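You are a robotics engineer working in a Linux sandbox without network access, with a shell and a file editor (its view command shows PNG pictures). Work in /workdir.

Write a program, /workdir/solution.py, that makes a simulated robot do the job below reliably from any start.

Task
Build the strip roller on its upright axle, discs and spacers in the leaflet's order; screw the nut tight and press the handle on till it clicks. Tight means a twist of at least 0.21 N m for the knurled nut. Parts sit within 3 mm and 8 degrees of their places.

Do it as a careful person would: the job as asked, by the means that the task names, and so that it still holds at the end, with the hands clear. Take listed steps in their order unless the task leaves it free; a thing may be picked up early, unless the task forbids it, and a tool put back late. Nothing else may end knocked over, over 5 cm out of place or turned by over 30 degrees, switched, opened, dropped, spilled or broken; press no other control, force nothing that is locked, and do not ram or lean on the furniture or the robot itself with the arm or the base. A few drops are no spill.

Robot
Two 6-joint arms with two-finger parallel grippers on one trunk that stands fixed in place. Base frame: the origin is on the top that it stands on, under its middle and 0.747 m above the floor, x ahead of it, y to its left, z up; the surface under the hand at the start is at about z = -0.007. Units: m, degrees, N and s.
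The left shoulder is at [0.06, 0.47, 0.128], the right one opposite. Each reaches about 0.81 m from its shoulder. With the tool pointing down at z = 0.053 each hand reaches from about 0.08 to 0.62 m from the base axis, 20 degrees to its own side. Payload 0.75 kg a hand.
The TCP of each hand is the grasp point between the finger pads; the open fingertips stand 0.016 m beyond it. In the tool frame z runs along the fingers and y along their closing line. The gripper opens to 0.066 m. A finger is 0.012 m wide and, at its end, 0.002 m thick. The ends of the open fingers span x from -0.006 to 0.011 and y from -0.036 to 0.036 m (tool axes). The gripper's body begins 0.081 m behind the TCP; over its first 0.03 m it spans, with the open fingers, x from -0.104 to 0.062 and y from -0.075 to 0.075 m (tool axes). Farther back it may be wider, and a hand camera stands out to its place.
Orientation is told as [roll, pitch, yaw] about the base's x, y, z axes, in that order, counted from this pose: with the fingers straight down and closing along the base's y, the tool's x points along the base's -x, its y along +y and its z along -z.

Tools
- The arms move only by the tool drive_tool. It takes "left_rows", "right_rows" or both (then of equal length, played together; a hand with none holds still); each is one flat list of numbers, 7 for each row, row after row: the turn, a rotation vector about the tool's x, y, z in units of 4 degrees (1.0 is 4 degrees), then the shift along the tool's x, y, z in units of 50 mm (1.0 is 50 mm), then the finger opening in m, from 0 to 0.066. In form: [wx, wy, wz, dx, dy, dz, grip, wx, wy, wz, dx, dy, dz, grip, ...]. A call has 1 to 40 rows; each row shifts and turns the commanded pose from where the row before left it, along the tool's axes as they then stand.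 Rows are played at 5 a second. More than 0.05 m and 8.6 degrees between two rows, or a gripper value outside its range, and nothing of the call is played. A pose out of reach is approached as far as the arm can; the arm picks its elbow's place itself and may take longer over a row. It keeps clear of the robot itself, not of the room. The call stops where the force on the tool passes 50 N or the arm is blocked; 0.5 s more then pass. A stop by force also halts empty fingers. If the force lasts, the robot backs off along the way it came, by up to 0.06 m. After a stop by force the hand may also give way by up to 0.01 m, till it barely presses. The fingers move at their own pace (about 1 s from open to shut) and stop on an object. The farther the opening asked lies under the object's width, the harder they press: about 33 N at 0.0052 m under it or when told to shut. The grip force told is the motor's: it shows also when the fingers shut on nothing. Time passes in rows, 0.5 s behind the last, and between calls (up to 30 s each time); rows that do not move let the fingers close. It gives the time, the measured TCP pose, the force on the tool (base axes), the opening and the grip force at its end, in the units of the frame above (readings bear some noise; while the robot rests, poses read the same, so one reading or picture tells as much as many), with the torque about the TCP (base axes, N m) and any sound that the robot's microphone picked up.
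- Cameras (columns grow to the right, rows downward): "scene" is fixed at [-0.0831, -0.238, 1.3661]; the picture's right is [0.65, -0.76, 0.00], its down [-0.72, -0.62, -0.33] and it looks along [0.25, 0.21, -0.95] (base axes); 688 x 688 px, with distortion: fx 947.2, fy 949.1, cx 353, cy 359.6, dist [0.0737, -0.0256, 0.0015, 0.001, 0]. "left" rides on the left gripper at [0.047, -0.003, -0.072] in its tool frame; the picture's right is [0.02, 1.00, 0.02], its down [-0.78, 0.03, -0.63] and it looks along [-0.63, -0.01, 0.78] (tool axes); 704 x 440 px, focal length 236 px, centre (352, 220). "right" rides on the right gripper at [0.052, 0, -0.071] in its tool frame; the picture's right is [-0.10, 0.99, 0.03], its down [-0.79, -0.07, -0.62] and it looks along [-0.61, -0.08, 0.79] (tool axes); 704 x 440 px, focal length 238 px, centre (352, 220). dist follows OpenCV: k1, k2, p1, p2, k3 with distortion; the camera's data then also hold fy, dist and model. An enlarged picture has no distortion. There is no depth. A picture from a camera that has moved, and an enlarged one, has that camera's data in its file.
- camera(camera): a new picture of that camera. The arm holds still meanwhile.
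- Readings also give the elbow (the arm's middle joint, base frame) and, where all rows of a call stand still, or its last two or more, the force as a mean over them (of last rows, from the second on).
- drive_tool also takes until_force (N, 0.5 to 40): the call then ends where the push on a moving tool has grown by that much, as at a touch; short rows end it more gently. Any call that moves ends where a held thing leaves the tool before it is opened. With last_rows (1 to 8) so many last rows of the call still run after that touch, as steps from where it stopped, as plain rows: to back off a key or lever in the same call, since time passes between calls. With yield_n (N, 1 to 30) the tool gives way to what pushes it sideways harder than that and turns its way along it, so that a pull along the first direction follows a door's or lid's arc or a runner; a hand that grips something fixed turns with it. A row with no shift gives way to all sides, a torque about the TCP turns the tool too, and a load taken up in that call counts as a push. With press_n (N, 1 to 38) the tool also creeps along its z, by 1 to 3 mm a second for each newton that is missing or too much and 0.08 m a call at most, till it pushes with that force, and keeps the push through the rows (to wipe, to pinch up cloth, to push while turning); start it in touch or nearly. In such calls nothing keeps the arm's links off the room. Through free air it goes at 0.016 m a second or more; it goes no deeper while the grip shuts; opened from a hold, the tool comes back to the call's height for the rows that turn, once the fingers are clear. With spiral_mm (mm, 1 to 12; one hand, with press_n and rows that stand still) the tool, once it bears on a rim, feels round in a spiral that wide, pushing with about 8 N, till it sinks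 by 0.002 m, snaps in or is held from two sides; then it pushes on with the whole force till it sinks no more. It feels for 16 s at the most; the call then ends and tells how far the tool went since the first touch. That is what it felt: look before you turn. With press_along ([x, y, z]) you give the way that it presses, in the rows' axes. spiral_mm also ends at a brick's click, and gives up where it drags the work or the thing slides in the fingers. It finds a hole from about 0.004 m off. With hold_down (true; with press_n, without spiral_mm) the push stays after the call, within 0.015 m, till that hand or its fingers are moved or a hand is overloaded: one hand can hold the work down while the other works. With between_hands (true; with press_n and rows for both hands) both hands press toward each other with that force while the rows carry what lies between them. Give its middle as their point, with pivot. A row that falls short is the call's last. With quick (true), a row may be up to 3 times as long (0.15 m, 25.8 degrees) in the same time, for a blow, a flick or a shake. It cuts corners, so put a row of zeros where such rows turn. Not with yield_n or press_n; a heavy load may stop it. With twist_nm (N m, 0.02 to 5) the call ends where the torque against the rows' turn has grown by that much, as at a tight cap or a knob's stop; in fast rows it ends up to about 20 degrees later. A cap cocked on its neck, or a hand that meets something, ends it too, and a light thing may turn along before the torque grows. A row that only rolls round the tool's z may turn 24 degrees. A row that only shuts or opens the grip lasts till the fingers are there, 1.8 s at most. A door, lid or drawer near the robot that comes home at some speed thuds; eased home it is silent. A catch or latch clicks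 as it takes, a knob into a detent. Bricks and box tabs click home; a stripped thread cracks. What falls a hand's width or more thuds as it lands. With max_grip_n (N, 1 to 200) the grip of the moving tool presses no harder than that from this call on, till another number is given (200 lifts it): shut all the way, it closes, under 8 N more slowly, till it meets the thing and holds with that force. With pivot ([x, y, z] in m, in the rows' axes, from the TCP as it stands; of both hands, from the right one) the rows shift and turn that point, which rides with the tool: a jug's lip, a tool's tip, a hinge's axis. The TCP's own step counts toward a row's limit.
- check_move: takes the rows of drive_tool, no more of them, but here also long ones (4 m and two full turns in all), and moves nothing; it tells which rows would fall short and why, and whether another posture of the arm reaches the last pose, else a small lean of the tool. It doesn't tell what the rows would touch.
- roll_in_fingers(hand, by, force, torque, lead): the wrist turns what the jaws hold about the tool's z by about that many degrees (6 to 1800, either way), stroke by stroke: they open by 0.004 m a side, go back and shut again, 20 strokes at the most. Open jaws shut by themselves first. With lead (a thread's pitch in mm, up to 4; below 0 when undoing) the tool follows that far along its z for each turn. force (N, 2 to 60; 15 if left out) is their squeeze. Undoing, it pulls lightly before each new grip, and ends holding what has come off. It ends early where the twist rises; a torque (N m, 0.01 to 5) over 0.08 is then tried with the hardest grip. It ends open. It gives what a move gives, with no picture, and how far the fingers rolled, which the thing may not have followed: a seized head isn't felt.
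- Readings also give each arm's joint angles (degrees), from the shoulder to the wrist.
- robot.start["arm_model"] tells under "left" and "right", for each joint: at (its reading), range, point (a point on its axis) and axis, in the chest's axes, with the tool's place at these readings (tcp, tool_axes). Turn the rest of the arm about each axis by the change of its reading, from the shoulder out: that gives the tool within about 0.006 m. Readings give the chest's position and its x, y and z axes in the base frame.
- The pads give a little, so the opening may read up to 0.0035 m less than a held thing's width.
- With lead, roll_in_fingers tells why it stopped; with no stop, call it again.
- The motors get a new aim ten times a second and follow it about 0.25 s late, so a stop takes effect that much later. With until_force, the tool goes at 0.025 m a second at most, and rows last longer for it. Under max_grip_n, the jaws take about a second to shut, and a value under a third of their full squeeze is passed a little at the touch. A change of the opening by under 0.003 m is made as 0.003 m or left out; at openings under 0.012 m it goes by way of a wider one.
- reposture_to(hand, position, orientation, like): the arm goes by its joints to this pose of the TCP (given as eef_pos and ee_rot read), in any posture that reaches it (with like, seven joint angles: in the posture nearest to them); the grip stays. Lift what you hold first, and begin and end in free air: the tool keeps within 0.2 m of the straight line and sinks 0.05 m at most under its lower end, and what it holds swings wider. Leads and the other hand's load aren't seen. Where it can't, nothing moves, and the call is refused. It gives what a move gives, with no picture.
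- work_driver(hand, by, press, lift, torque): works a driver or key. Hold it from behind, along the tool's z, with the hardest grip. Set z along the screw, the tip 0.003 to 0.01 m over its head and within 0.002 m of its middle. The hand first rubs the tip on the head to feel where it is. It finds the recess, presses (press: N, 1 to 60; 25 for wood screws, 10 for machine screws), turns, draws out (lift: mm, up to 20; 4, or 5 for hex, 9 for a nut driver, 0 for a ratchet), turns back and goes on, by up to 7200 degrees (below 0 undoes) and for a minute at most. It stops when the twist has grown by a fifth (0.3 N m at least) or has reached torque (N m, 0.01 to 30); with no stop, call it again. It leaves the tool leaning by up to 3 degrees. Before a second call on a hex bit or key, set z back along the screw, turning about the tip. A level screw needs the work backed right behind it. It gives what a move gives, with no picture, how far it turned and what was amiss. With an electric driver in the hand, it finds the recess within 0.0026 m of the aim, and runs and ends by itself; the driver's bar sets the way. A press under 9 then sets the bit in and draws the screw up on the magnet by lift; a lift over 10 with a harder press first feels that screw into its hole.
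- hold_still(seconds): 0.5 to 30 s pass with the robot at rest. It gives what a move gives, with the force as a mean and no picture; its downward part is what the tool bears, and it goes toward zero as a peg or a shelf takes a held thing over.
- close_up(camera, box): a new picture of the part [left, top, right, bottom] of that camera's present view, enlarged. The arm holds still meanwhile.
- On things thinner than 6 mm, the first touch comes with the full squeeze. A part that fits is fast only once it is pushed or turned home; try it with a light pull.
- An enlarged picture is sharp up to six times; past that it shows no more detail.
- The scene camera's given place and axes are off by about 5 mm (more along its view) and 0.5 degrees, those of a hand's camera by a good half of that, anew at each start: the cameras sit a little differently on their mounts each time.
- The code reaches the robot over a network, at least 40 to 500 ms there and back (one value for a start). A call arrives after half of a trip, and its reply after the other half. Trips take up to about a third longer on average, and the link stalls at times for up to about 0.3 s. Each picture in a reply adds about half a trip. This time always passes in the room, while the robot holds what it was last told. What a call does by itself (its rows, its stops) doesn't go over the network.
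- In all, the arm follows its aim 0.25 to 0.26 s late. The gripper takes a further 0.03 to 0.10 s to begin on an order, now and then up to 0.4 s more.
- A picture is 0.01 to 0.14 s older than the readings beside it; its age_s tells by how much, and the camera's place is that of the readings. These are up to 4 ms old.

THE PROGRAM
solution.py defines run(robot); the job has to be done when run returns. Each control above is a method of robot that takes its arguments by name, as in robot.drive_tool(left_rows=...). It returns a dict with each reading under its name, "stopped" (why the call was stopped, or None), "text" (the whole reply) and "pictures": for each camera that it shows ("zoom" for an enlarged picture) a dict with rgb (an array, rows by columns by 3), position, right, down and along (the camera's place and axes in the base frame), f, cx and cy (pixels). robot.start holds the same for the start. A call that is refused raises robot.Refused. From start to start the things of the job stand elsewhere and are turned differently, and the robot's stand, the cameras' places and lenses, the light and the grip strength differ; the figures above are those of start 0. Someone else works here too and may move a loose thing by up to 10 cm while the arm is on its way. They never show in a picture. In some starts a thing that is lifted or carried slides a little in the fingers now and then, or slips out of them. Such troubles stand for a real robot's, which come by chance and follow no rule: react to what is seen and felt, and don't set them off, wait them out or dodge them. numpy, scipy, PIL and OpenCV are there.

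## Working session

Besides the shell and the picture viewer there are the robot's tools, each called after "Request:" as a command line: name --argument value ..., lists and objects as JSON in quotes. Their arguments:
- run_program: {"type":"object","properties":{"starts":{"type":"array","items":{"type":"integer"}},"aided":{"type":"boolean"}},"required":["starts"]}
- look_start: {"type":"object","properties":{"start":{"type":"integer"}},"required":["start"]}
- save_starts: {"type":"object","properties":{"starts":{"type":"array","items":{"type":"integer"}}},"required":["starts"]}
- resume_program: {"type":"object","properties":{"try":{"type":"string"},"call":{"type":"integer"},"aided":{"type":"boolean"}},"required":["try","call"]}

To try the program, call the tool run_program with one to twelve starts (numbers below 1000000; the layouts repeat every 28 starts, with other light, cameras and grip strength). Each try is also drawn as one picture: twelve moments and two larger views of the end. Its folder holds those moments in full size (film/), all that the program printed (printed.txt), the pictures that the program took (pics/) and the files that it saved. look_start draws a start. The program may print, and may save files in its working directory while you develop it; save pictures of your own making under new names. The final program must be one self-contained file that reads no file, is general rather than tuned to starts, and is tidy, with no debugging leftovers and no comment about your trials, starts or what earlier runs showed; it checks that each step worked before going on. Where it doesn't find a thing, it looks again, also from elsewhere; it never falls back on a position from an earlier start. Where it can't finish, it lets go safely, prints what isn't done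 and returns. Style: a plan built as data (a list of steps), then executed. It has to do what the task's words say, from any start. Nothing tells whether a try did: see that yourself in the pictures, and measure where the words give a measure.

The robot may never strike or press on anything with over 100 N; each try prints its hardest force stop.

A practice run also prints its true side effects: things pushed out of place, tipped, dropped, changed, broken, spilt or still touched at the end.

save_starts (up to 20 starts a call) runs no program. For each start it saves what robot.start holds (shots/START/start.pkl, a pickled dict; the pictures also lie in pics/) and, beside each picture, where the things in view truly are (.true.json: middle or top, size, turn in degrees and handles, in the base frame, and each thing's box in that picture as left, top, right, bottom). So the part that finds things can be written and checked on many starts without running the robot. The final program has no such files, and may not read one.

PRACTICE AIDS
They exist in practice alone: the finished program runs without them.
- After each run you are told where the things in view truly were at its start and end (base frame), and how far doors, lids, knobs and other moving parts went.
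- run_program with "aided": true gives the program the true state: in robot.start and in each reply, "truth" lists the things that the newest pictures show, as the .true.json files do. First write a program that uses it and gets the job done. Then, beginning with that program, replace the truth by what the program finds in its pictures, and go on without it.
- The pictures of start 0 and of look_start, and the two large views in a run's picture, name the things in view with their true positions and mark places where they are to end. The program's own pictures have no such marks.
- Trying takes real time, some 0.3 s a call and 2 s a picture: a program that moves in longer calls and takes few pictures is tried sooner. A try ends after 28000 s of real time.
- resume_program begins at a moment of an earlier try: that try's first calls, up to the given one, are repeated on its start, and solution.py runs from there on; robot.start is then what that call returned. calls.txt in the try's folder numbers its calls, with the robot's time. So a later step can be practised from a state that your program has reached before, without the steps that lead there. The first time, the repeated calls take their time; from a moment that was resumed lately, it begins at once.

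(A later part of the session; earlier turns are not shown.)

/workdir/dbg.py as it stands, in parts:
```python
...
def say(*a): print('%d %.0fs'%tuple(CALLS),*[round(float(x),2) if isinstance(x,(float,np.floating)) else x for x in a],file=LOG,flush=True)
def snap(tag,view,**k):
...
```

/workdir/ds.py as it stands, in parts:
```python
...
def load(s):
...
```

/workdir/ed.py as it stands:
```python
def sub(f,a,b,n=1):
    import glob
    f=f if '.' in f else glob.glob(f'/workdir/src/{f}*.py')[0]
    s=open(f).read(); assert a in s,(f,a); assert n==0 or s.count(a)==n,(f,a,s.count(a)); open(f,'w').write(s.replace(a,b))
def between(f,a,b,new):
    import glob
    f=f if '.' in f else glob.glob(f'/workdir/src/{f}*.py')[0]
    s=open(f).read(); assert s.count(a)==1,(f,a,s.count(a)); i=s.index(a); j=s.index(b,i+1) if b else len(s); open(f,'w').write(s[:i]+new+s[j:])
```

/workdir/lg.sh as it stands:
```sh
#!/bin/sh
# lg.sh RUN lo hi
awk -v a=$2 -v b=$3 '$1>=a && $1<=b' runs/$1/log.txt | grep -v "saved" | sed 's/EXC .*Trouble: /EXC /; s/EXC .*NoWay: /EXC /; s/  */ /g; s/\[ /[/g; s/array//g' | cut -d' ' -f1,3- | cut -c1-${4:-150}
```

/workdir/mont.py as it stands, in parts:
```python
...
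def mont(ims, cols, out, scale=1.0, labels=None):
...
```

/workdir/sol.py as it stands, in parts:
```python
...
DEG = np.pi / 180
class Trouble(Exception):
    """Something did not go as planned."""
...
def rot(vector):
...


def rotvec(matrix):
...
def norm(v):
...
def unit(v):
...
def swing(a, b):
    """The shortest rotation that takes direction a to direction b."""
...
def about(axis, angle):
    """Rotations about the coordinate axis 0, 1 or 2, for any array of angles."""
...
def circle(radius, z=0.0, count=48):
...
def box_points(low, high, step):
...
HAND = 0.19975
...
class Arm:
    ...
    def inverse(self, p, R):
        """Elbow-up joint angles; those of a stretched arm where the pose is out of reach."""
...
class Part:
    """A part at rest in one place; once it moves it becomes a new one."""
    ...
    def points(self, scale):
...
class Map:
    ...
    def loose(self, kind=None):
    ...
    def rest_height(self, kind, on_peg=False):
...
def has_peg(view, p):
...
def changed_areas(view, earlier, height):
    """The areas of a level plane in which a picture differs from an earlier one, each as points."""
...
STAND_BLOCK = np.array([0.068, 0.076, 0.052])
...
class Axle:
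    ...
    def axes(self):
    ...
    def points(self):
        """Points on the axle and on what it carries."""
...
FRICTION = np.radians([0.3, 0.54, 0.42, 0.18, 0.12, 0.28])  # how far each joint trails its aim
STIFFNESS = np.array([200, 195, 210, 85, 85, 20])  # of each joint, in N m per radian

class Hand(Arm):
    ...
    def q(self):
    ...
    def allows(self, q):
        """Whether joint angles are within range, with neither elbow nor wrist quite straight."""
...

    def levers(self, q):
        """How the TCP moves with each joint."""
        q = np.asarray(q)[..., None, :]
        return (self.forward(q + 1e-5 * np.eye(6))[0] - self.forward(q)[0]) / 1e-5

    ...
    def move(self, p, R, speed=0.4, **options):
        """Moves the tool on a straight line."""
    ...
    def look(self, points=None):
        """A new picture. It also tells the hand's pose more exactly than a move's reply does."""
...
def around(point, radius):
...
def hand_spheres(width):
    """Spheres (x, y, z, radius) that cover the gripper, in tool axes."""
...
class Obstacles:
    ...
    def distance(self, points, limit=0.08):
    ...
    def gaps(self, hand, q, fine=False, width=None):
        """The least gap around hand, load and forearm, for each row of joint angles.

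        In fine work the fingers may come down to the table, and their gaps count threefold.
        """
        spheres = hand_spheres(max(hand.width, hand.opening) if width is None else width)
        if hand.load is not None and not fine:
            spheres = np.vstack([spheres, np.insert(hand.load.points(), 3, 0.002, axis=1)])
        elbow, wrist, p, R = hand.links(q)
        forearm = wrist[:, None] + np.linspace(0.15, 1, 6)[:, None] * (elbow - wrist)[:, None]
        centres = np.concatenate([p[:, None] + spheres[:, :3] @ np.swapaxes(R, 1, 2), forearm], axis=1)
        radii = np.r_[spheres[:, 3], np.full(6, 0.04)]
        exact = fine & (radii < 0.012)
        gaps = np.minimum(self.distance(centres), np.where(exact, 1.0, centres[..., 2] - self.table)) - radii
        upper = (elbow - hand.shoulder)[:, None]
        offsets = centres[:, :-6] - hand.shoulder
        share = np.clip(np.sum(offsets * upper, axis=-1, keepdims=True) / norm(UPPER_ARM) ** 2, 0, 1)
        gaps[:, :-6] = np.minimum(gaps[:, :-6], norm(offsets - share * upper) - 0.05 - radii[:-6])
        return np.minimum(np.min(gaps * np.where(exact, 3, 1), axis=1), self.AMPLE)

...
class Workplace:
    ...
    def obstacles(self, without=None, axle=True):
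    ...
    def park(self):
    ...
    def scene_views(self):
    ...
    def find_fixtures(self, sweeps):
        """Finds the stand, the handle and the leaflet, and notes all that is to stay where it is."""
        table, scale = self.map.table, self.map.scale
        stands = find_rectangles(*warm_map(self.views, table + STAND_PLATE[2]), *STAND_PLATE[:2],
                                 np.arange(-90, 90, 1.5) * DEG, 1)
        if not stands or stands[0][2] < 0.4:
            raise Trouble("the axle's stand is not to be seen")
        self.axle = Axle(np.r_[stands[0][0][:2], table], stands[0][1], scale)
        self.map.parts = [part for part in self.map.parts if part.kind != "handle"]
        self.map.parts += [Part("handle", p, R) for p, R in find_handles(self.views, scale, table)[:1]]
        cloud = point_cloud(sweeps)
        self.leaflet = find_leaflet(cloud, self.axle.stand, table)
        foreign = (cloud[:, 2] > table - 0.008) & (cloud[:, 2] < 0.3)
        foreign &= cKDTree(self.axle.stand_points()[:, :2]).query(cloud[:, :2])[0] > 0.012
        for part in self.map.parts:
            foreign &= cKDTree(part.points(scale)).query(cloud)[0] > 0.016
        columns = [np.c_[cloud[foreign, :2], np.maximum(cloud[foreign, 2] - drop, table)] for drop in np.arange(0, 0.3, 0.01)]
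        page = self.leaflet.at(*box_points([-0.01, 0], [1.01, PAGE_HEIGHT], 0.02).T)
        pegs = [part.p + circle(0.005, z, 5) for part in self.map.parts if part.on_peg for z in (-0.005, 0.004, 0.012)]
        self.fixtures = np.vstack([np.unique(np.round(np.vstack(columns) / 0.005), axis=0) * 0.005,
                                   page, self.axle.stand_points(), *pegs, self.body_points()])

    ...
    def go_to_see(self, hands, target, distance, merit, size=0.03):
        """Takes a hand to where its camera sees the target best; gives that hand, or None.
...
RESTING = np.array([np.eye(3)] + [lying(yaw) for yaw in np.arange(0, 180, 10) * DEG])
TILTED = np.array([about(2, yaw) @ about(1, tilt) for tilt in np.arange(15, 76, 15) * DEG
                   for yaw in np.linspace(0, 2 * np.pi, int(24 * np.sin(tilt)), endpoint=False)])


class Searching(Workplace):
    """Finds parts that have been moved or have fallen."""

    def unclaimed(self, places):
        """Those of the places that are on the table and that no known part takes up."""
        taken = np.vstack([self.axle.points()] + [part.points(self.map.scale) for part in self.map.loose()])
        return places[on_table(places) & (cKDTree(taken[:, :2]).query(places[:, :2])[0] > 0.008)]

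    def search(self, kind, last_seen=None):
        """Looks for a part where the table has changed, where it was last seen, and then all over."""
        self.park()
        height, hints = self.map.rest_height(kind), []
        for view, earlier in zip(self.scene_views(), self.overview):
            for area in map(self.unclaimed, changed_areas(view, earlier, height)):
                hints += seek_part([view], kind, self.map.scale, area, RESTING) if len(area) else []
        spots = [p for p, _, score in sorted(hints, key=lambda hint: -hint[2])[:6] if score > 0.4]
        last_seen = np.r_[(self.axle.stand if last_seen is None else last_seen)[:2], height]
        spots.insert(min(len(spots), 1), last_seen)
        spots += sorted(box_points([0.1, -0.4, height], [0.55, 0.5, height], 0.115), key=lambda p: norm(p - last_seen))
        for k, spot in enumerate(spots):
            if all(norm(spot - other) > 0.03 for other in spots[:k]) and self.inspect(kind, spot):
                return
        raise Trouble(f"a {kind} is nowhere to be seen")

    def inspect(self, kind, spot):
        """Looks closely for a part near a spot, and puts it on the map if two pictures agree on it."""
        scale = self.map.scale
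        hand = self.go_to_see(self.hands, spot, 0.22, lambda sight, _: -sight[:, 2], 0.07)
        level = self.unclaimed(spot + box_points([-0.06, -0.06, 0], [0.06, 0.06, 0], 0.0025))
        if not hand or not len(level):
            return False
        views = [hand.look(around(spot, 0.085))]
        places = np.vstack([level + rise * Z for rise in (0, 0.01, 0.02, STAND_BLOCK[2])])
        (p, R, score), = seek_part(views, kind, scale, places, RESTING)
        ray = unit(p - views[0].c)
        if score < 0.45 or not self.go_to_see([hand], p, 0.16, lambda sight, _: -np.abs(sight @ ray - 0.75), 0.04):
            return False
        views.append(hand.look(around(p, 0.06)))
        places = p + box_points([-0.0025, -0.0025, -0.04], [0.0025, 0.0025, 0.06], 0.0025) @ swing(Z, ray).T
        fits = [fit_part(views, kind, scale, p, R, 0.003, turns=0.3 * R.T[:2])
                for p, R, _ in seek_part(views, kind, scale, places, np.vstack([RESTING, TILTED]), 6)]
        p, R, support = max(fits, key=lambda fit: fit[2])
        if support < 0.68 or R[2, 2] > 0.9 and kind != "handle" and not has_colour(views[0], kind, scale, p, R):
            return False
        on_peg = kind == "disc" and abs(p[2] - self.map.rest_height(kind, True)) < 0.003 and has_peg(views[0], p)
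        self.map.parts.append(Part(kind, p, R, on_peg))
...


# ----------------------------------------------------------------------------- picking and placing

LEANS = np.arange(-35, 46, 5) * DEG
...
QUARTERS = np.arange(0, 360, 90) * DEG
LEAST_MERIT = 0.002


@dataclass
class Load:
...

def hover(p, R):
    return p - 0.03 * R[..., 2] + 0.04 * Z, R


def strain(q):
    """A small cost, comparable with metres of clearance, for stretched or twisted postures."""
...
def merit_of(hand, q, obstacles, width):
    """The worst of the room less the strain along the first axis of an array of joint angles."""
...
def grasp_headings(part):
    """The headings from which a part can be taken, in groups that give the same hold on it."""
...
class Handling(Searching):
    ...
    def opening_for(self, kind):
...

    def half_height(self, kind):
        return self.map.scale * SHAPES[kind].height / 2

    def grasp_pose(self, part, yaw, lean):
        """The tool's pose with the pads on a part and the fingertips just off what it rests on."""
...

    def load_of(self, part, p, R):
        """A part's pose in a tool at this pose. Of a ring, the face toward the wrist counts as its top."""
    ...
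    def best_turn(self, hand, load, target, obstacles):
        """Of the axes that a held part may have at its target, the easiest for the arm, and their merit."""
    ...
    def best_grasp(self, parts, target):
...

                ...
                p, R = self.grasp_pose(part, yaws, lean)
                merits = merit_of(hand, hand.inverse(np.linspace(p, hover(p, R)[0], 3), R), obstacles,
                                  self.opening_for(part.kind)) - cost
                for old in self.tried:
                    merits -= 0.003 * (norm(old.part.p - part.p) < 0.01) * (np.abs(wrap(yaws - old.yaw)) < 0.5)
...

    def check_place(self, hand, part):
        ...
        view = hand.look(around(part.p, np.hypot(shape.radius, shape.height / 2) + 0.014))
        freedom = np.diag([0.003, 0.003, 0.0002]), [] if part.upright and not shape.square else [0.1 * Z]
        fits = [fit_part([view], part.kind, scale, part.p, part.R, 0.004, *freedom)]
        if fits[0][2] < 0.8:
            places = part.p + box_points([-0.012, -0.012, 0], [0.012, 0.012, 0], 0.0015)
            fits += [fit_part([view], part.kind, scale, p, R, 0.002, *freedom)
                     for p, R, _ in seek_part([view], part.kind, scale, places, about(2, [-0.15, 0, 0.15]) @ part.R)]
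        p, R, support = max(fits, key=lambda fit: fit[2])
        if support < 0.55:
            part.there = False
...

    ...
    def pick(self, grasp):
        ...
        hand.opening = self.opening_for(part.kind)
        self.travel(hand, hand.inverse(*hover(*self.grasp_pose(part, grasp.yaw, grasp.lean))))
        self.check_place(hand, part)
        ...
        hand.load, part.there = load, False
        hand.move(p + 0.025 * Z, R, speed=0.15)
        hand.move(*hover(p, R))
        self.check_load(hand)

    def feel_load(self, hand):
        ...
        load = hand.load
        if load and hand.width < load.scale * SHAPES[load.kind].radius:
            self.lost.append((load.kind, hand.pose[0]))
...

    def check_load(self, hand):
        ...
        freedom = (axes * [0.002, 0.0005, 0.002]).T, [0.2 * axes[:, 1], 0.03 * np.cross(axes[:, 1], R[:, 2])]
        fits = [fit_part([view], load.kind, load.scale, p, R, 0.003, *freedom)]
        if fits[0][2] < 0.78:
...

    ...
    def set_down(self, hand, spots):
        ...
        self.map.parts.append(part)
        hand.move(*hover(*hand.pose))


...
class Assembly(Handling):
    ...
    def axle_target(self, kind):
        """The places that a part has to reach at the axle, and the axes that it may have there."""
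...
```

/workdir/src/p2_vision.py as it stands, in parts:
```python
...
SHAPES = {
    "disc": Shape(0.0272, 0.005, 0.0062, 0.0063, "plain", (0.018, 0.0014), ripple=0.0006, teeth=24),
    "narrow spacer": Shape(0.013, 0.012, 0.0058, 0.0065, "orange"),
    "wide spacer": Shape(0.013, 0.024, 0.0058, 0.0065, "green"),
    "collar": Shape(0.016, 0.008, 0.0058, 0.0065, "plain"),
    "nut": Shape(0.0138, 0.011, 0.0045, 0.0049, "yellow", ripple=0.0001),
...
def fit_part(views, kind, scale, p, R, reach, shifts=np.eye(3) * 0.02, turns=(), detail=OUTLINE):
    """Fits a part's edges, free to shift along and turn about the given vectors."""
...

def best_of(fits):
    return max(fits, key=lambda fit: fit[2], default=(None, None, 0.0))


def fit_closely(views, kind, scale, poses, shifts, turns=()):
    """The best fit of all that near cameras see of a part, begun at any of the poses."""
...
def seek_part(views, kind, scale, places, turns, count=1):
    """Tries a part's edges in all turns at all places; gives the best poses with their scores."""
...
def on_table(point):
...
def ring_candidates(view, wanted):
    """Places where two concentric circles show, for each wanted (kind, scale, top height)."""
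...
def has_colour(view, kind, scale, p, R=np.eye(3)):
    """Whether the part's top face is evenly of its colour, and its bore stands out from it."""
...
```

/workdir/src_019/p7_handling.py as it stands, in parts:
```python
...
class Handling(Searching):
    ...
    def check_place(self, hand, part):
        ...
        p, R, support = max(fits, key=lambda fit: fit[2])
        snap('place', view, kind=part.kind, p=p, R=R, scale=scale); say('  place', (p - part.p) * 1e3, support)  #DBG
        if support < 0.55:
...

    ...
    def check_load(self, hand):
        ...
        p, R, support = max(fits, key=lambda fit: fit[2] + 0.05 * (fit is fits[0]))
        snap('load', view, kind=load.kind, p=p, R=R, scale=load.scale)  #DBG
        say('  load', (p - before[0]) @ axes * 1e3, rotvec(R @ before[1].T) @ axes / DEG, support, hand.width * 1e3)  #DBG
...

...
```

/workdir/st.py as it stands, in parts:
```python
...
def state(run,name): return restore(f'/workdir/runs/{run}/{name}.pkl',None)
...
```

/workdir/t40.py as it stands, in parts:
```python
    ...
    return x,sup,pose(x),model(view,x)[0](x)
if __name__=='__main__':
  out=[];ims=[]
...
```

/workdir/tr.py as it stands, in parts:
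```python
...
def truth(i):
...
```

```bash
cd /workdir && export OMP_NUM_THREADS=1 OPENBLAS_NUM_THREADS=1 && ./lg.sh 019_start64 150 200 130 | head -16; ./lg.sh 019_start64 555 700 130 | head -20; grep -h "pick handle\|set down\|no hand" runs/019_start*/log.txt | sed 's/EXC .*Trouble: /EXC /; s/  */ /g' | cut -c1-110 | uniq | head -40; cat t32.py
```

```text
158 calibrated right 13 [0.6 1.6 3.5] 1.03 -6.0
158 pick collar [287.4 -43.9 -1.9] right 340.0 35.0 18.77
160 place [0.1 -0.2 -0.3] 0.95
165 place [0.6 0. 0.2] 1.0
165 at [0.7 -0.6 -0.1] [-2.9 -10.4 1.8]
169 load [0.7 0.2 -0.5] [0.1 0.4 -0.1] 0.93 31.6
175 axle True 4 [0.6 0.9 0. ] [382.6 -43.1 257.6] [0. 0.1]
177 load [0. 0. 0.] [-0. -0.1 0. ] 0.93 31.6
180 lower [-0.6 0.5 0.1] [7.5 11.1 4.5] [-0.3 -0.5 0.4 0.1 -0.1 -0.2]
181 load [-0. -0. -0.] [0. 0. -0.] 0.87 31.6
182 lower 108.5 [0.2 0. 1.1] [0.7 1.8 5.1] [-0.3 0.8 -0. -0.1 0.7 0.3]
186 seat [0. 0. -2.7] 0.44 0.0
188 seat [-0.1 -0. -0.2] 0.86 0.0
188 pick disc [348.5 122.4 15. ] right 40.0 35.0 18.07
190 place [-0.1 0. -0. ] 0.91
194 place [0.9 0.5 -0.3] 0.95
799 1480s pick handle [224.3 -3.7 4.1] right 124.74 -20.0 17.99
1287 2960s pick handle [ 270.1 -140.8 8.2] right -69.3 -25.0 18.75
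693 1294s pick handle [234.3 -58.3 10.2] left 198.91 -20.0 1.49
762 1511s pick handle [ 244.4 -114.1 6.8] right -68.33 -30.0 18.83
399 767s set down wide spacer [160. 5.4 5.8] 18.77
834 1741s EXC no hand can take a collar to the axle
650 1304s EXC no hand can take a disc to the axle
805 1650s EXC no hand can take a handle to the axle
807 1656s pick handle [ 408.5 -223.4 8.5] right 33.73 -35.0 -9.18
723 1412s pick handle [ 346.6 -222. 4.8] right 61.0 15.0 -3.01
544 956s EXC no hand can take a collar to the axle
747 1483s pick handle [ 323.6 -165.6 2.3] right 151.43 0.0 16.82
760 1567s pick handle [389.8 -74. 7.7] right 274.07 5.0 16.5
613 997s set down nut [180. 5.4 1.9] 19.99
829 1460s pick handle [ 331.3 -141.9 8.3] right -79.88 -25.0 18.32
from st import *
np.set_printoptions(precision=0)
for run in sys.argv[1:]:
    w=state(run,'s0'); t0=time.time()
    V=w.views; w.find_fixtures([V[9:17],V[17:25],V[28:36],V[36:44]])
    print(run,w.axle.tip*1e3,w.leaflet.corner*1e3,w.leaflet.at(1,0)*1e3,w.leaflet.up*100)
    for part in w.map.loose('collar'):
        O=w.obstacles(without=part); print(part.p*1e3)
        for hand in w.hands:
            A=[];B=[]
            for lean in LEANS:
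                p,R=w.grasp_pose(part,ALL_ROUND,lean)
                m=merit_of(hand, hand.inverse(np.linspace(p, hover(p, R)[0], 3), R), O, w.opening_for('collar')); k=m.argmax()
                A.append(m.max()*1e3); B.append(w.best_turn(hand,w.load_of(part,p[k],R[k]),w.axle_target('collar'),O)[1]*1e3)
            print(' ',hand.name,np.clip(A,-99,99),'\n      ',np.clip(B,-99,99))
```

```bash
cd /workdir && export OMP_NUM_THREADS=1 OPENBLAS_NUM_THREADS=1 && cat > t44.py <<'E'
"""t44.py RUN:state:kind ... merits per lean + top view"""
from st import *
np.set_printoptions(precision=0)
def top(w):
    im=np.full((520,620,3),255,np.uint8)
    def px(p): return int(310-(p[1]-.05)*700),int(500-p[0]*700)
    P=w.obstacles().tree.data; P=P[np.argsort(P[:,2])]
    for p in P: cv2.circle(im,px(p),1,[int(c) for c in cv2.applyColorMap(np.uint8([[np.clip(p[2]/.3*255,0,255)]]),cv2.COLORMAP_JET)[0,0]],-1)
    for part in w.map.loose():
        cv2.putText(im,part.kind[:4],px(part.p),0,.4,(0,0,0))
        if part.kind=='handle': cv2.arrowedLine(im,px(part.p),px(part.p+.06*part.R[:,2]),(0,0,255))
    return im
if __name__=='__main__':
  ims=[]
  for a in sys.argv[1:]:
    run,s,kind=a.split(':'); w=state(run,s); ims.append(top(w))
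    print(a,w.axle.tip*1e3,len(w.axle.stack))
    for part in w.map.loose(kind):
        O=w.obstacles(without=part); print(part.p*1e3,part.R[:,2]*100)
        for hand,yaws in itertools.product(w.hands,grasp_headings(part)):
            A=[];B=[]
            for lean in LEANS:
                p,R=w.grasp_pose(part,yaws,lean)
                m=merit_of(hand, hand.inverse(np.linspace(p, hover(p, R)[0], 3), R), O, w.opening_for(kind)); k=m.argmax()
                A.append(m.max()*1e3); B.append(w.best_turn(hand,w.load_of(part,p[k],R[k]),w.axle_target(kind),O)[1]*1e3)
            f=lambda A:' '.join('  .' if a<-99 else '%3d'%a for a in A)
            print(' ',hand.name[0],f(A),'\n   ',f(B))
  mont(ims,2,'v/a.png',1,sys.argv[1:])
E
python3 t44.py 019_start64:s14:collar 019_start62:exc:handle 019_start63:s18:handle 019_start58:s18:handle
```

```text
019_start64:s14:collar [383. -43. 257.] 14
[444. -24.  -2.] [  0.   0. 100.]
  l -19 -22 -22 -26 -26   .   .   .   .   . -25 -26 -20 -22 -19 -18 -13 
      .   .   .   .   .   .   .   .   .   .   .   .   .   .   .  15  18
  r -12 -12 -25 -26 -25 -30 -30   . -29 -29 -25 -25 -23 -21 -12 -12 -12 
     18  17  15   .   .   .   .   .   .   .   .   .  16  18  19  19  19
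019_start62:exc:handle [351. -30. 258.] 16
[ 408. -224.    9.] [83. 56. -1.]
  l   .   .   .   .   .   .   .   .   .   .   .   .   .   .   .   .   . 
     19  18  18  17  17  16  15  14  15  15  12   3  -4 -11 -16 -16 -18
  l   .   .   .   .   .   .   .   .   .   .   .   .   .   .   .   .   . 
    -28 -27 -15  -4   5  15  15  15  16  16  17  17  18  18  18  18  16
  r -11 -11 -11 -12 -12 -12 -12 -12 -13 -13 -13 -15 -17   .   .   .   . 
     18  18  18  17  17  17  16  16  16  15  12   3  -5 -12 -17 -17 -19
  r   .   .   .   .   .   .   .   .   .   .   .   .   .   .   .   .   . 
    -28 -27 -15  -4   5  15  16  16  17  17  17  17  18  18  18  18  18
019_start63:s18:handle [372.  41. 231.] 16
[ 347. -222.    5.] [49. 87.  0.]
  l   .   .   .   .   .   .   .   .   .   .   .   .   .   .   .   .   . 
     18  18  18  17  17  17  16  16  16  15  12   3  -5 -15 -17 -19 -20
  l   .   .   .   .   .   .   .   .   .   .   .   .   .   .   .   .   . 
    -24 -21 -10   0  10  16  16  16  17  17  17  17  18  18  18  18  18
  r  -8  -7  -7  -6  -6  -6  -5  -5  -5  -4  -4  -5  -5  -6  -9 -10 -11 
     19  18  18  17  17  16  15  15  15  15  12   3  -5 -14 -17 -19 -19
  r  -9  -7  -6  -6  -5  -5  -6  -7  -7  -7  -8  -8  -8  -9 -10 -10 -10 
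    -24 -21 -10   0  10  16  16  15  16  16  17  17  18  18  18  17  15
019_start58:s18:handle [396. 191. 239.] 16
[233. -59.  11.] [95. 32.  0.]
  l  -6  -8 -10 -10  -9  -7  -3  -3  -2  -2  -1   0   0   0   0  -1  -2 
     18  18  18  17  17  17  16  16  16  15  12   3  -5 -14 -17 -17 -19
  l   0   0   0   0  -1  -1  -2  -3  -4  -7  -9 -11 -10  -8  -7  -8 -11 
    -24 -21 -10   0  10  16  16  17  17  17  17  18  18  18  18  18  18
  r  -4  -6  -8  -9  -8  -5  -2  -1  -1   0   0   0   1   2   1   0   0 
      .   .   .   .   .   .   .  10  10   9   6   .   .   .   .   .   .
  r   2   2   1   0   0  -1  -2  -2  -3  -6  -9 -10  -9  -7  -5  -7  -9 
      .   .   .   .   5  10  10  10   .   .   .   .   .   .   .   .   .
```

View /workdir/v/a.png

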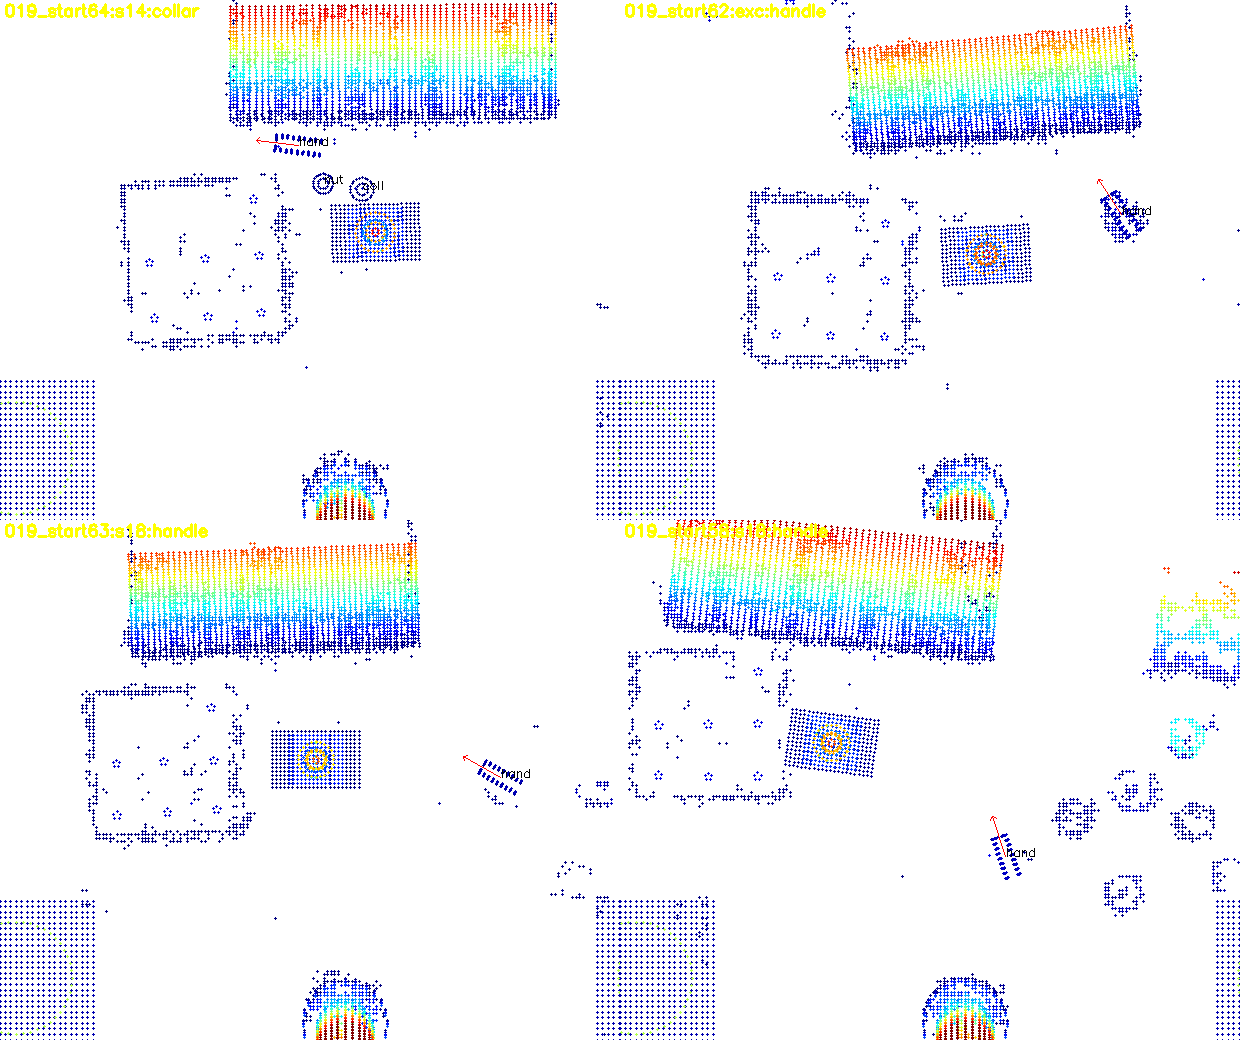

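```bash
cd /workdir && export OMP_NUM_THREADS=1 OPENBLAS_NUM_THREADS=1 && cat > t45.py <<'E'
from st import *
np.set_printoptions(precision=0)
w=state('019_start64','s0')
for kind in ('collar','nut','handle'):
  part=max(w.map.loose(kind),key=lambda p:p.p[0]); O=w.obstacles(without=part); print(kind,part.p*1e3)
  for hand in w.hands:
    rows=[]
    for lean in np.arange(-35,51,5):
        for yaw in (np.arange(0,360,5) if kind!='handle' else grasp_headings(part).ravel()/DEG):
            p,R=w.grasp_pose(part,yaw*DEG,lean*DEG); q=hand.inverse(p,R)
            if q[2]<24*DEG or q[4]<15*DEG or abs(q[3])>140*DEG: continue
            S=hand_spheres(w.opening_for(kind)); c=p+S[:,:3]@R.T; g=(O.distance(c)-S[:,3])*1e3
            tips=S[:,3]<.012
            rows.append([lean,yaw,q[2]/DEG,hand.allows(q),g[tips].min(),g[:14][~tips[:14]].min(),g[14:24].min(),g[24:].min()])
    rows=np.array(rows).reshape(-1,8); print(hand.name); print(rows[np.argsort(-rows[:,4:].min(1))[:7 if kind=='collar' else 3]])
E
python3 t45.py; python3 - <<'E'
import sys; sys.path.insert(0,'/workdir')
from tr import *
for i in range(28):
    T=truth(i); print(i,[(t['name'].split()[-1][:3],round(t['centre'][0]*1e3),round(t['centre'][1]*1e3)) for t in T if min(np.hypot(t['centre'][0]-.06,abs(t['centre'][1])-.47),9)>.56],end=' | ')
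E
```

```text
collar [444. -24.  -2.]
left
[[ 45. 245.  48.   1.  -3.  10.  23.   1.]
 [-30.  60.  32.   0.  -3.   4.  26.  -1.]
 [ 30. 240.  30.   0.  -3.   4.  30.  21.]
 [ 35. 240.  35.   1.  -3.   7.  25.  15.]
 [ 40. 235.  25.   0.  -3.  13.  16.   6.]
 [ 45. 240.  40.   1.  -3.  13.  20.  -2.]
 [ 40. 240.  38.   1.  -3.  10.  22.   6.]]
right
[[  5. 165.  26.   0.   6.   6.  19.   7.]
 [  0. 350.  32.   0.   6.   6.  21.   6.]
 [  0. 170.  35.   1.   6.   6.  12.   7.]
 [  0. 355.  32.   0.   6.   9.  24.   4.]
 [  5. 160.  28.   0.   6.   3.  17.  13.]
 [ -5. 340.  25.   0.   6.   3.  26.  16.]
 [  0. 345.  33.   0.   6.   3.  19.   9.]]
nut [452.  31.  -0.]
left
[[ -5.  40.  33.   0.  21.  27.  52.  30.]
 [  0.  40.  34.   0.  21.  27.  55.  23.]
 [-10.  40.  32.   0.  21.  24.  47.  20.]]
right
[[ 15.  25.  32.   0.  10.  12.  29.  12.]
 [ 15.  70.  35.   1.  10.  19.  28.  13.]
 [-15. 255.  38.   1.   8.  16.  17.  11.]]
handle [506.  67.   6.]
left
[[ 15. 263.  45.   1.  -0.  -0.   2.  40.]
 [ 10. 263.  38.   1.  -1.   2.   4.  40.]
 [-10.  83.  41.   1.  -1.   2.   2.  40.]]
right
[[40. 83. 33.  0. -4.  1. -1. 35.]
 [45. 83. 42.  1. -5. -0. -2. 30.]
 [50. 83. 48.  1. -6. -1. -3. 25.]]
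0 [('spa', 450, -25)] | 1 [] | 2 [('spa', 474, 81), ('spa', 415, -26)] | 3 [('spa', 411, -7), ('nut', 455, -68)] | 4 [] | 5 [('spa', 429, -20), ('col', 480, -13)] | 6 [] | 7 [] | 8 [('col', 442, -24), ('nut', 451, 32)] | 9 [('col', 453, -32), ('spa', 487, -97)] | 10 [] | 11 [] | 12 [] | 13 [('spa', 467, -65)] | 14 [] | 15 [] | 16 [] | 17 [('spa', 403, -17)] | 18 [('spa', 478, -79)] | 19 [('spa', 486, -87), ('spa', 491, -2)] | 20 [] | 21 [] | 22 [('spa', 416, 10)] | 23 [('spa', 537, -175), ('col', 584, -201)] | 24 [('spa', 476, -32)] | 25 [] | 26 [('col', 442, -33), ('spa', 599, -258)] | 27 [('col', 469, 77)] | 
```

```bash
cd /workdir && export OMP_NUM_THREADS=1 OPENBLAS_NUM_THREADS=1 && python3 - <<'E'
from ed import *
# --- obstacles
sub('p6','''            foreign &= cKDTree(part.points(scale)).query(cloud)[0] > 0.016
''','''            shadow = (cloud[:, 2] < table + 0.006) & (not part.on_peg)
            foreign &= cKDTree(part.points(scale)).query(cloud)[0] > np.where(shadow, 0.04, 0.016)
''')
sub('p5','''In fine work the fingers may come down to the table, and their gaps count threefold.''','''Overlaps count threefold. So do the fingers' gaps in fine work, where they may come down to the table.''')
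sub('p5','np.where(exact, 3, 1), axis=1)','np.where(exact | (gaps < 0), 3, 1), axis=1)')
sub('p5','''    def levers(self, q):''','''    def hover(self, p, R):
        """The pose above a grasp, with the wrist swung toward the shoulder where the arm is too short for it."""
        p = p - 0.03 * R[..., 2] + 0.04 * Z
        wrist = p - HAND * R[..., 2] - self.shoulder
        excess = np.clip(norm(wrist) - LONGEST_REACH, 0, 0.02)[..., None]
        return p, rot(unit(np.cross(R[..., 2], wrist)) * excess / HAND) @ R

    def levers(self, q):''')
sub('p5','''STIFFNESS = np''','''LONGEST_REACH = 0.59  # from shoulder to wrist, with the elbow still bent
STIFFNESS = np''')
# --- search
between('p7','class Searching(','# ----------------------------------------------------------------------------- picking','''class Searching(Workplace):
    """Finds parts that have been moved or have fallen."""

    def half_height(self, kind):
        return self.map.scale * SHAPES[kind].height / 2

    def vacant(self, places):
        """Whether places are on the table, and apart from the axle and from the middle of any known part."""
        taken = np.array([self.axle.foot] + [part.p for part in self.map.loose()])
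        return on_table(places) & (cKDTree(taken[:, :2]).query(places[..., :2])[0] > 0.019)

    def stray_rings(self, view, kind):
        """Poses in which a picture shows an upright part that is not on the map, with their scores."""
        scale, top = self.map.scale, self.map.rest_height(kind) + self.half_height(kind)
        rings = ring_candidates(view, [(kind, scale, top + ledge) for ledge in LEDGES])
        return ranked((p, np.eye(3), score) for _, _, p, score in rings
                      if self.vacant(p) and has_colour(view, kind, scale, p))

    def search(self, kind, last_seen=None):
        """Looks for a part where the fixed camera hints at one, where it was last seen, and then all over."""
        self.park()
        height, rings, hints = self.map.rest_height(kind), [], []
        for view, earlier in zip(self.scene_views(), self.overview):
            snap('scene', view)  #DBG
            rings += self.stray_rings(view, kind)
            for area in changed_areas(view, earlier, height):
                hints += seek_part([view], kind, self.map.scale, area[self.vacant(area)], RESTING)
        last_seen = np.r_[(self.axle.stand if last_seen is None else last_seen)[:2], height]
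        hints = ranked((p, R, score - norm(p - last_seen)) for p, R, score in hints if score > 0.4)
        say('search', kind, *[[(p[:2] * 1e3, round(float(score), 2)) for p, _, score in ranked(h)[:3]] for h in (rings, hints)])  #DBG
        spots = [p for p, _, _ in ranked(rings)[:8] + hints[:1]] + [last_seen] + [p for p, _, _ in hints[1:6]]
        spots += sorted(box_points([0.1, -0.4, height], [0.55, 0.5, height], 0.115), key=lambda p: norm(p - last_seen))
        for k, spot in enumerate(spots):
            if all(norm(spot - other) > 0.03 for other in spots[:k]) and self.inspect(kind, spot):
                return
        raise Trouble(f"a {kind} is nowhere to be seen")

    def spot_stray(self, view, kind, spot):
        """The pose near a spot in which one picture shows a part best, and the share of its edges found."""
        def fit(poses):
            return fit_closely([view], kind, self.map.scale, poses, *LOOSE)

        best = fit(self.stray_rings(view, kind)[:3])
        if best[2] < 0.75:
            level = np.r_[spot[:2], self.map.rest_height(kind)] + box_points([-0.06, -0.06, 0], [0.06, 0.06, 0], 0.003)
            places = np.vstack([level[self.vacant(level)] + ledge * Z for ledge in LEDGES])
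            best = best_of([best, fit(seek_part([view], kind, self.map.scale, places, ANY_WAY, 6))])
        return best

    def inspect(self, kind, spot):
        """Looks closely for a part near a spot, and puts it on the map if two pictures agree on it."""
        scale = self.map.scale
        hand = self.go_to_see(self.hands, spot, 0.22, lambda sight, _: -sight[:, 2], 0.07)
        if not hand:
            return False
        views = [hand.look(around(spot, 0.085))]
        p, R, support = self.spot_stray(views[0], kind, spot)
        snap('seek', views[0], kind=kind, p=p, R=R, scale=scale, spot=spot); say('  seek', spot * 1e3, p * 1e3, R[:, 2] * 100, support)  #DBG
        if support < 0.6:
            return False
        ray = unit(p - views[0].c)
        if not self.go_to_see([hand], p, 0.16, lambda sight, _: 0.3 * abs(sight @ R[:, 2]) - abs(sight @ ray - 0.8), 0.04):
            return False
        views.append(hand.look(around(p, 0.06)))
        places = p + box_points([-0.0025, -0.0025, -0.02], [0.0025, 0.0025, 0.02], 0.0025) @ swing(Z, ray).T
        p, R, support = fit_closely(views, kind, scale, [(p, R)] + seek_part(views, kind, scale, places, ANY_WAY, 5), *LOOSE)
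        for view in views: snap('found', view, kind=kind, p=p, R=R, scale=scale)  #DBG
        say('  found', p * 1e3, R[:, 2] * 100, support)  #DBG
        if support < 0.68 or not self.vacant(p):
            return False
        on_peg = kind == "disc" and abs(p[2] - self.map.rest_height(kind, True)) < 0.003 and has_peg(views[0], p)
        self.map.parts.append(Part(kind, p, R, on_peg))
        return True


''')
sub('p7','''endpoint=False)])


class Searching''','''endpoint=False)])
ANY_WAY = np.vstack([RESTING, TILTED])
LEDGES = (0.0, 0.01, 0.022, STAND_BLOCK[2])  # the heights of what a part may have come to rest on
LOOSE = np.eye(3) * 0.01, np.eye(3) * 0.2  # how a part of unknown pose may shift and turn in a fit


class Searching''')
sub('p2','''def best_of(fits):
    return max(fits, key=lambda fit: fit[2], default=(None, None, 0.0))
''','''def ranked(fits):
    """Poses given as (place, axes, score), the best first."""
    return sorted(fits, key=lambda fit: -fit[2])


def best_of(fits):
    return max(fits, key=lambda fit: fit[2], default=(np.zeros(3), np.eye(3), 0.0))
''')
# --- handling
sub('p7','''def hover(p, R):
    return p - 0.03 * R[..., 2] + 0.04 * Z, R


''','')
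sub('p7','''    def half_height(self, kind):
        return self.map.scale * SHAPES[kind].height / 2

    def grasp_pose''','    def grasp_pose')
sub('p7','''                merits = merit_of(hand, hand.inverse(np.linspace(p, hover(p, R)[0], 3), R), obstacles,
                                  self.opening_for(part.kind)) - cost
''','''                approach = np.linspace(hand.inverse(p, R), hand.inverse(*hand.hover(p, R)), 3)
                merits = merit_of(hand, approach, obstacles, self.opening_for(part.kind)) - cost
''')
sub('p7','hand.inverse(*hover(','hand.inverse(*hand.hover(')
sub('p7','''        hand.move(p + 0.025 * Z, R, speed=0.15)
        hand.move(*hover(p, R))''','''        hand.move(p + 0.025 * Z, R, speed=0.15)
        hand.move(*hand.hover(p, R))''')
sub('p7','hand.move(*hover(*hand.pose))','hand.move(*hand.hover(*hand.pose))')
between('p7','        freedom = np.diag([0.003, 0.003, 0.0002])',"        snap('place'",'''        freedom = np.diag([0.003, 0.003, 0.0002]), [] if part.upright and not shape.square else [0.1 * Z]
        fits = [fit_closely([view], part.kind, scale, [(part.p, part.R)], *freedom)]
        if fits[0][2] < CLEAR_FIT:
            places = part.p + box_points([-0.012, -0.012, 0], [0.012, 0.012, 0], 0.0015)
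            poses = seek_part([view], part.kind, scale, places, about(2, [-0.15, 0, 0.15]) @ part.R)
            fits.append(fit_closely([view], part.kind, scale, poses, *freedom))
        p, R, support = best_of(fits)
''')
between('p7','        fits = [fit_part([view], load.kind',"        snap('load'",'''        fits = [fit_closely([view], load.kind, load.scale, [(p, R)], *freedom)]
        if fits[0][2] < CLEAR_FIT:
            places = p + box_points([-0.012, 0, -0.012], [0.012, 0, 0.012], 0.002) @ axes.T
            turns = rot(np.outer(np.arange(-40, 41, 8) * DEG, axes[:, 1])) @ R
            poses = seek_part([view], load.kind, load.scale, places, [R])
            poses += seek_part([view], load.kind, load.scale, places, turns, 3)
            fits.append(fit_closely([view], load.kind, load.scale, poses, *freedom))
        before = p, R  #DBG
        p, R, support = max(fits, key=lambda fit: fit[2] - 0.3 * norm(rotvec(fit[1] @ R.T)) - 10 * norm(fit[0] - p))
''')
sub('p7','LEAST_MERIT = 0.002\n','LEAST_MERIT = 0.002\nHOPELESS = -0.03\nCLEAR_FIT = 0.92\n')
sub('p7','''        if load and hand.width < load.scale * SHAPES[load.kind].radius:''','''        if load and (hand.opening > 0 or hand.width < load.scale * SHAPES[load.kind].radius):''')
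E
grep -h -i "left the tool" runs/019_start*/log.txt | cut -c1-400; ./lg.sh 019_start57 165 185 120
```

```text
167 346s drive_tool ['stopped in row 6 (left hand): the held thing left the tool; the commanded pose is now the measured one']
167 346s EXC n.py", line 1065, in play | raise Trouble(f"the {self.name} hand was stopped: {reply['stopped']}") | <run_path>.Trouble: the left hand was stopped: stopped in row 6 (left hand): the held thing left the tool; the commanded pose is now the measured one
587 1119s drive_tool ['stopped in row 6 (right hand): the held thing left the tool; the commanded pose is now the measured one']
587 1119s EXC py", line 1065, in play | raise Trouble(f"the {self.name} hand was stopped: {reply['stopped']}") | <run_path>.Trouble: the right hand was stopped: stopped in row 6 (right hand): the held thing left the tool; the commanded pose is now the measured one
167 drive_tool ['stopped in row 6 (left hand): the held thing left the tool; the commanded pose is now the measured one'
167 EXC the left hand was stopped: stopped in row 6 (left hand): the held thing left the tool; the commanded pose is now
177 search collar [(([176.8, 83.4, -0.2]), 0.91), (([509.2, -369.4, -0.2]), 0.88), (([178.5, 86.7, -0.2]), 0.86), (([179
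179 seek [176.8 83.4 -0.2] [176.8 75.9 -0.2] 0.76
181 found [175.2 80. -6.5] [25.4 85. 46.2] 0.34
185 seek [509.2 -369.4 -0.2] [466.7 -411.9 -0.2] 0.87
```

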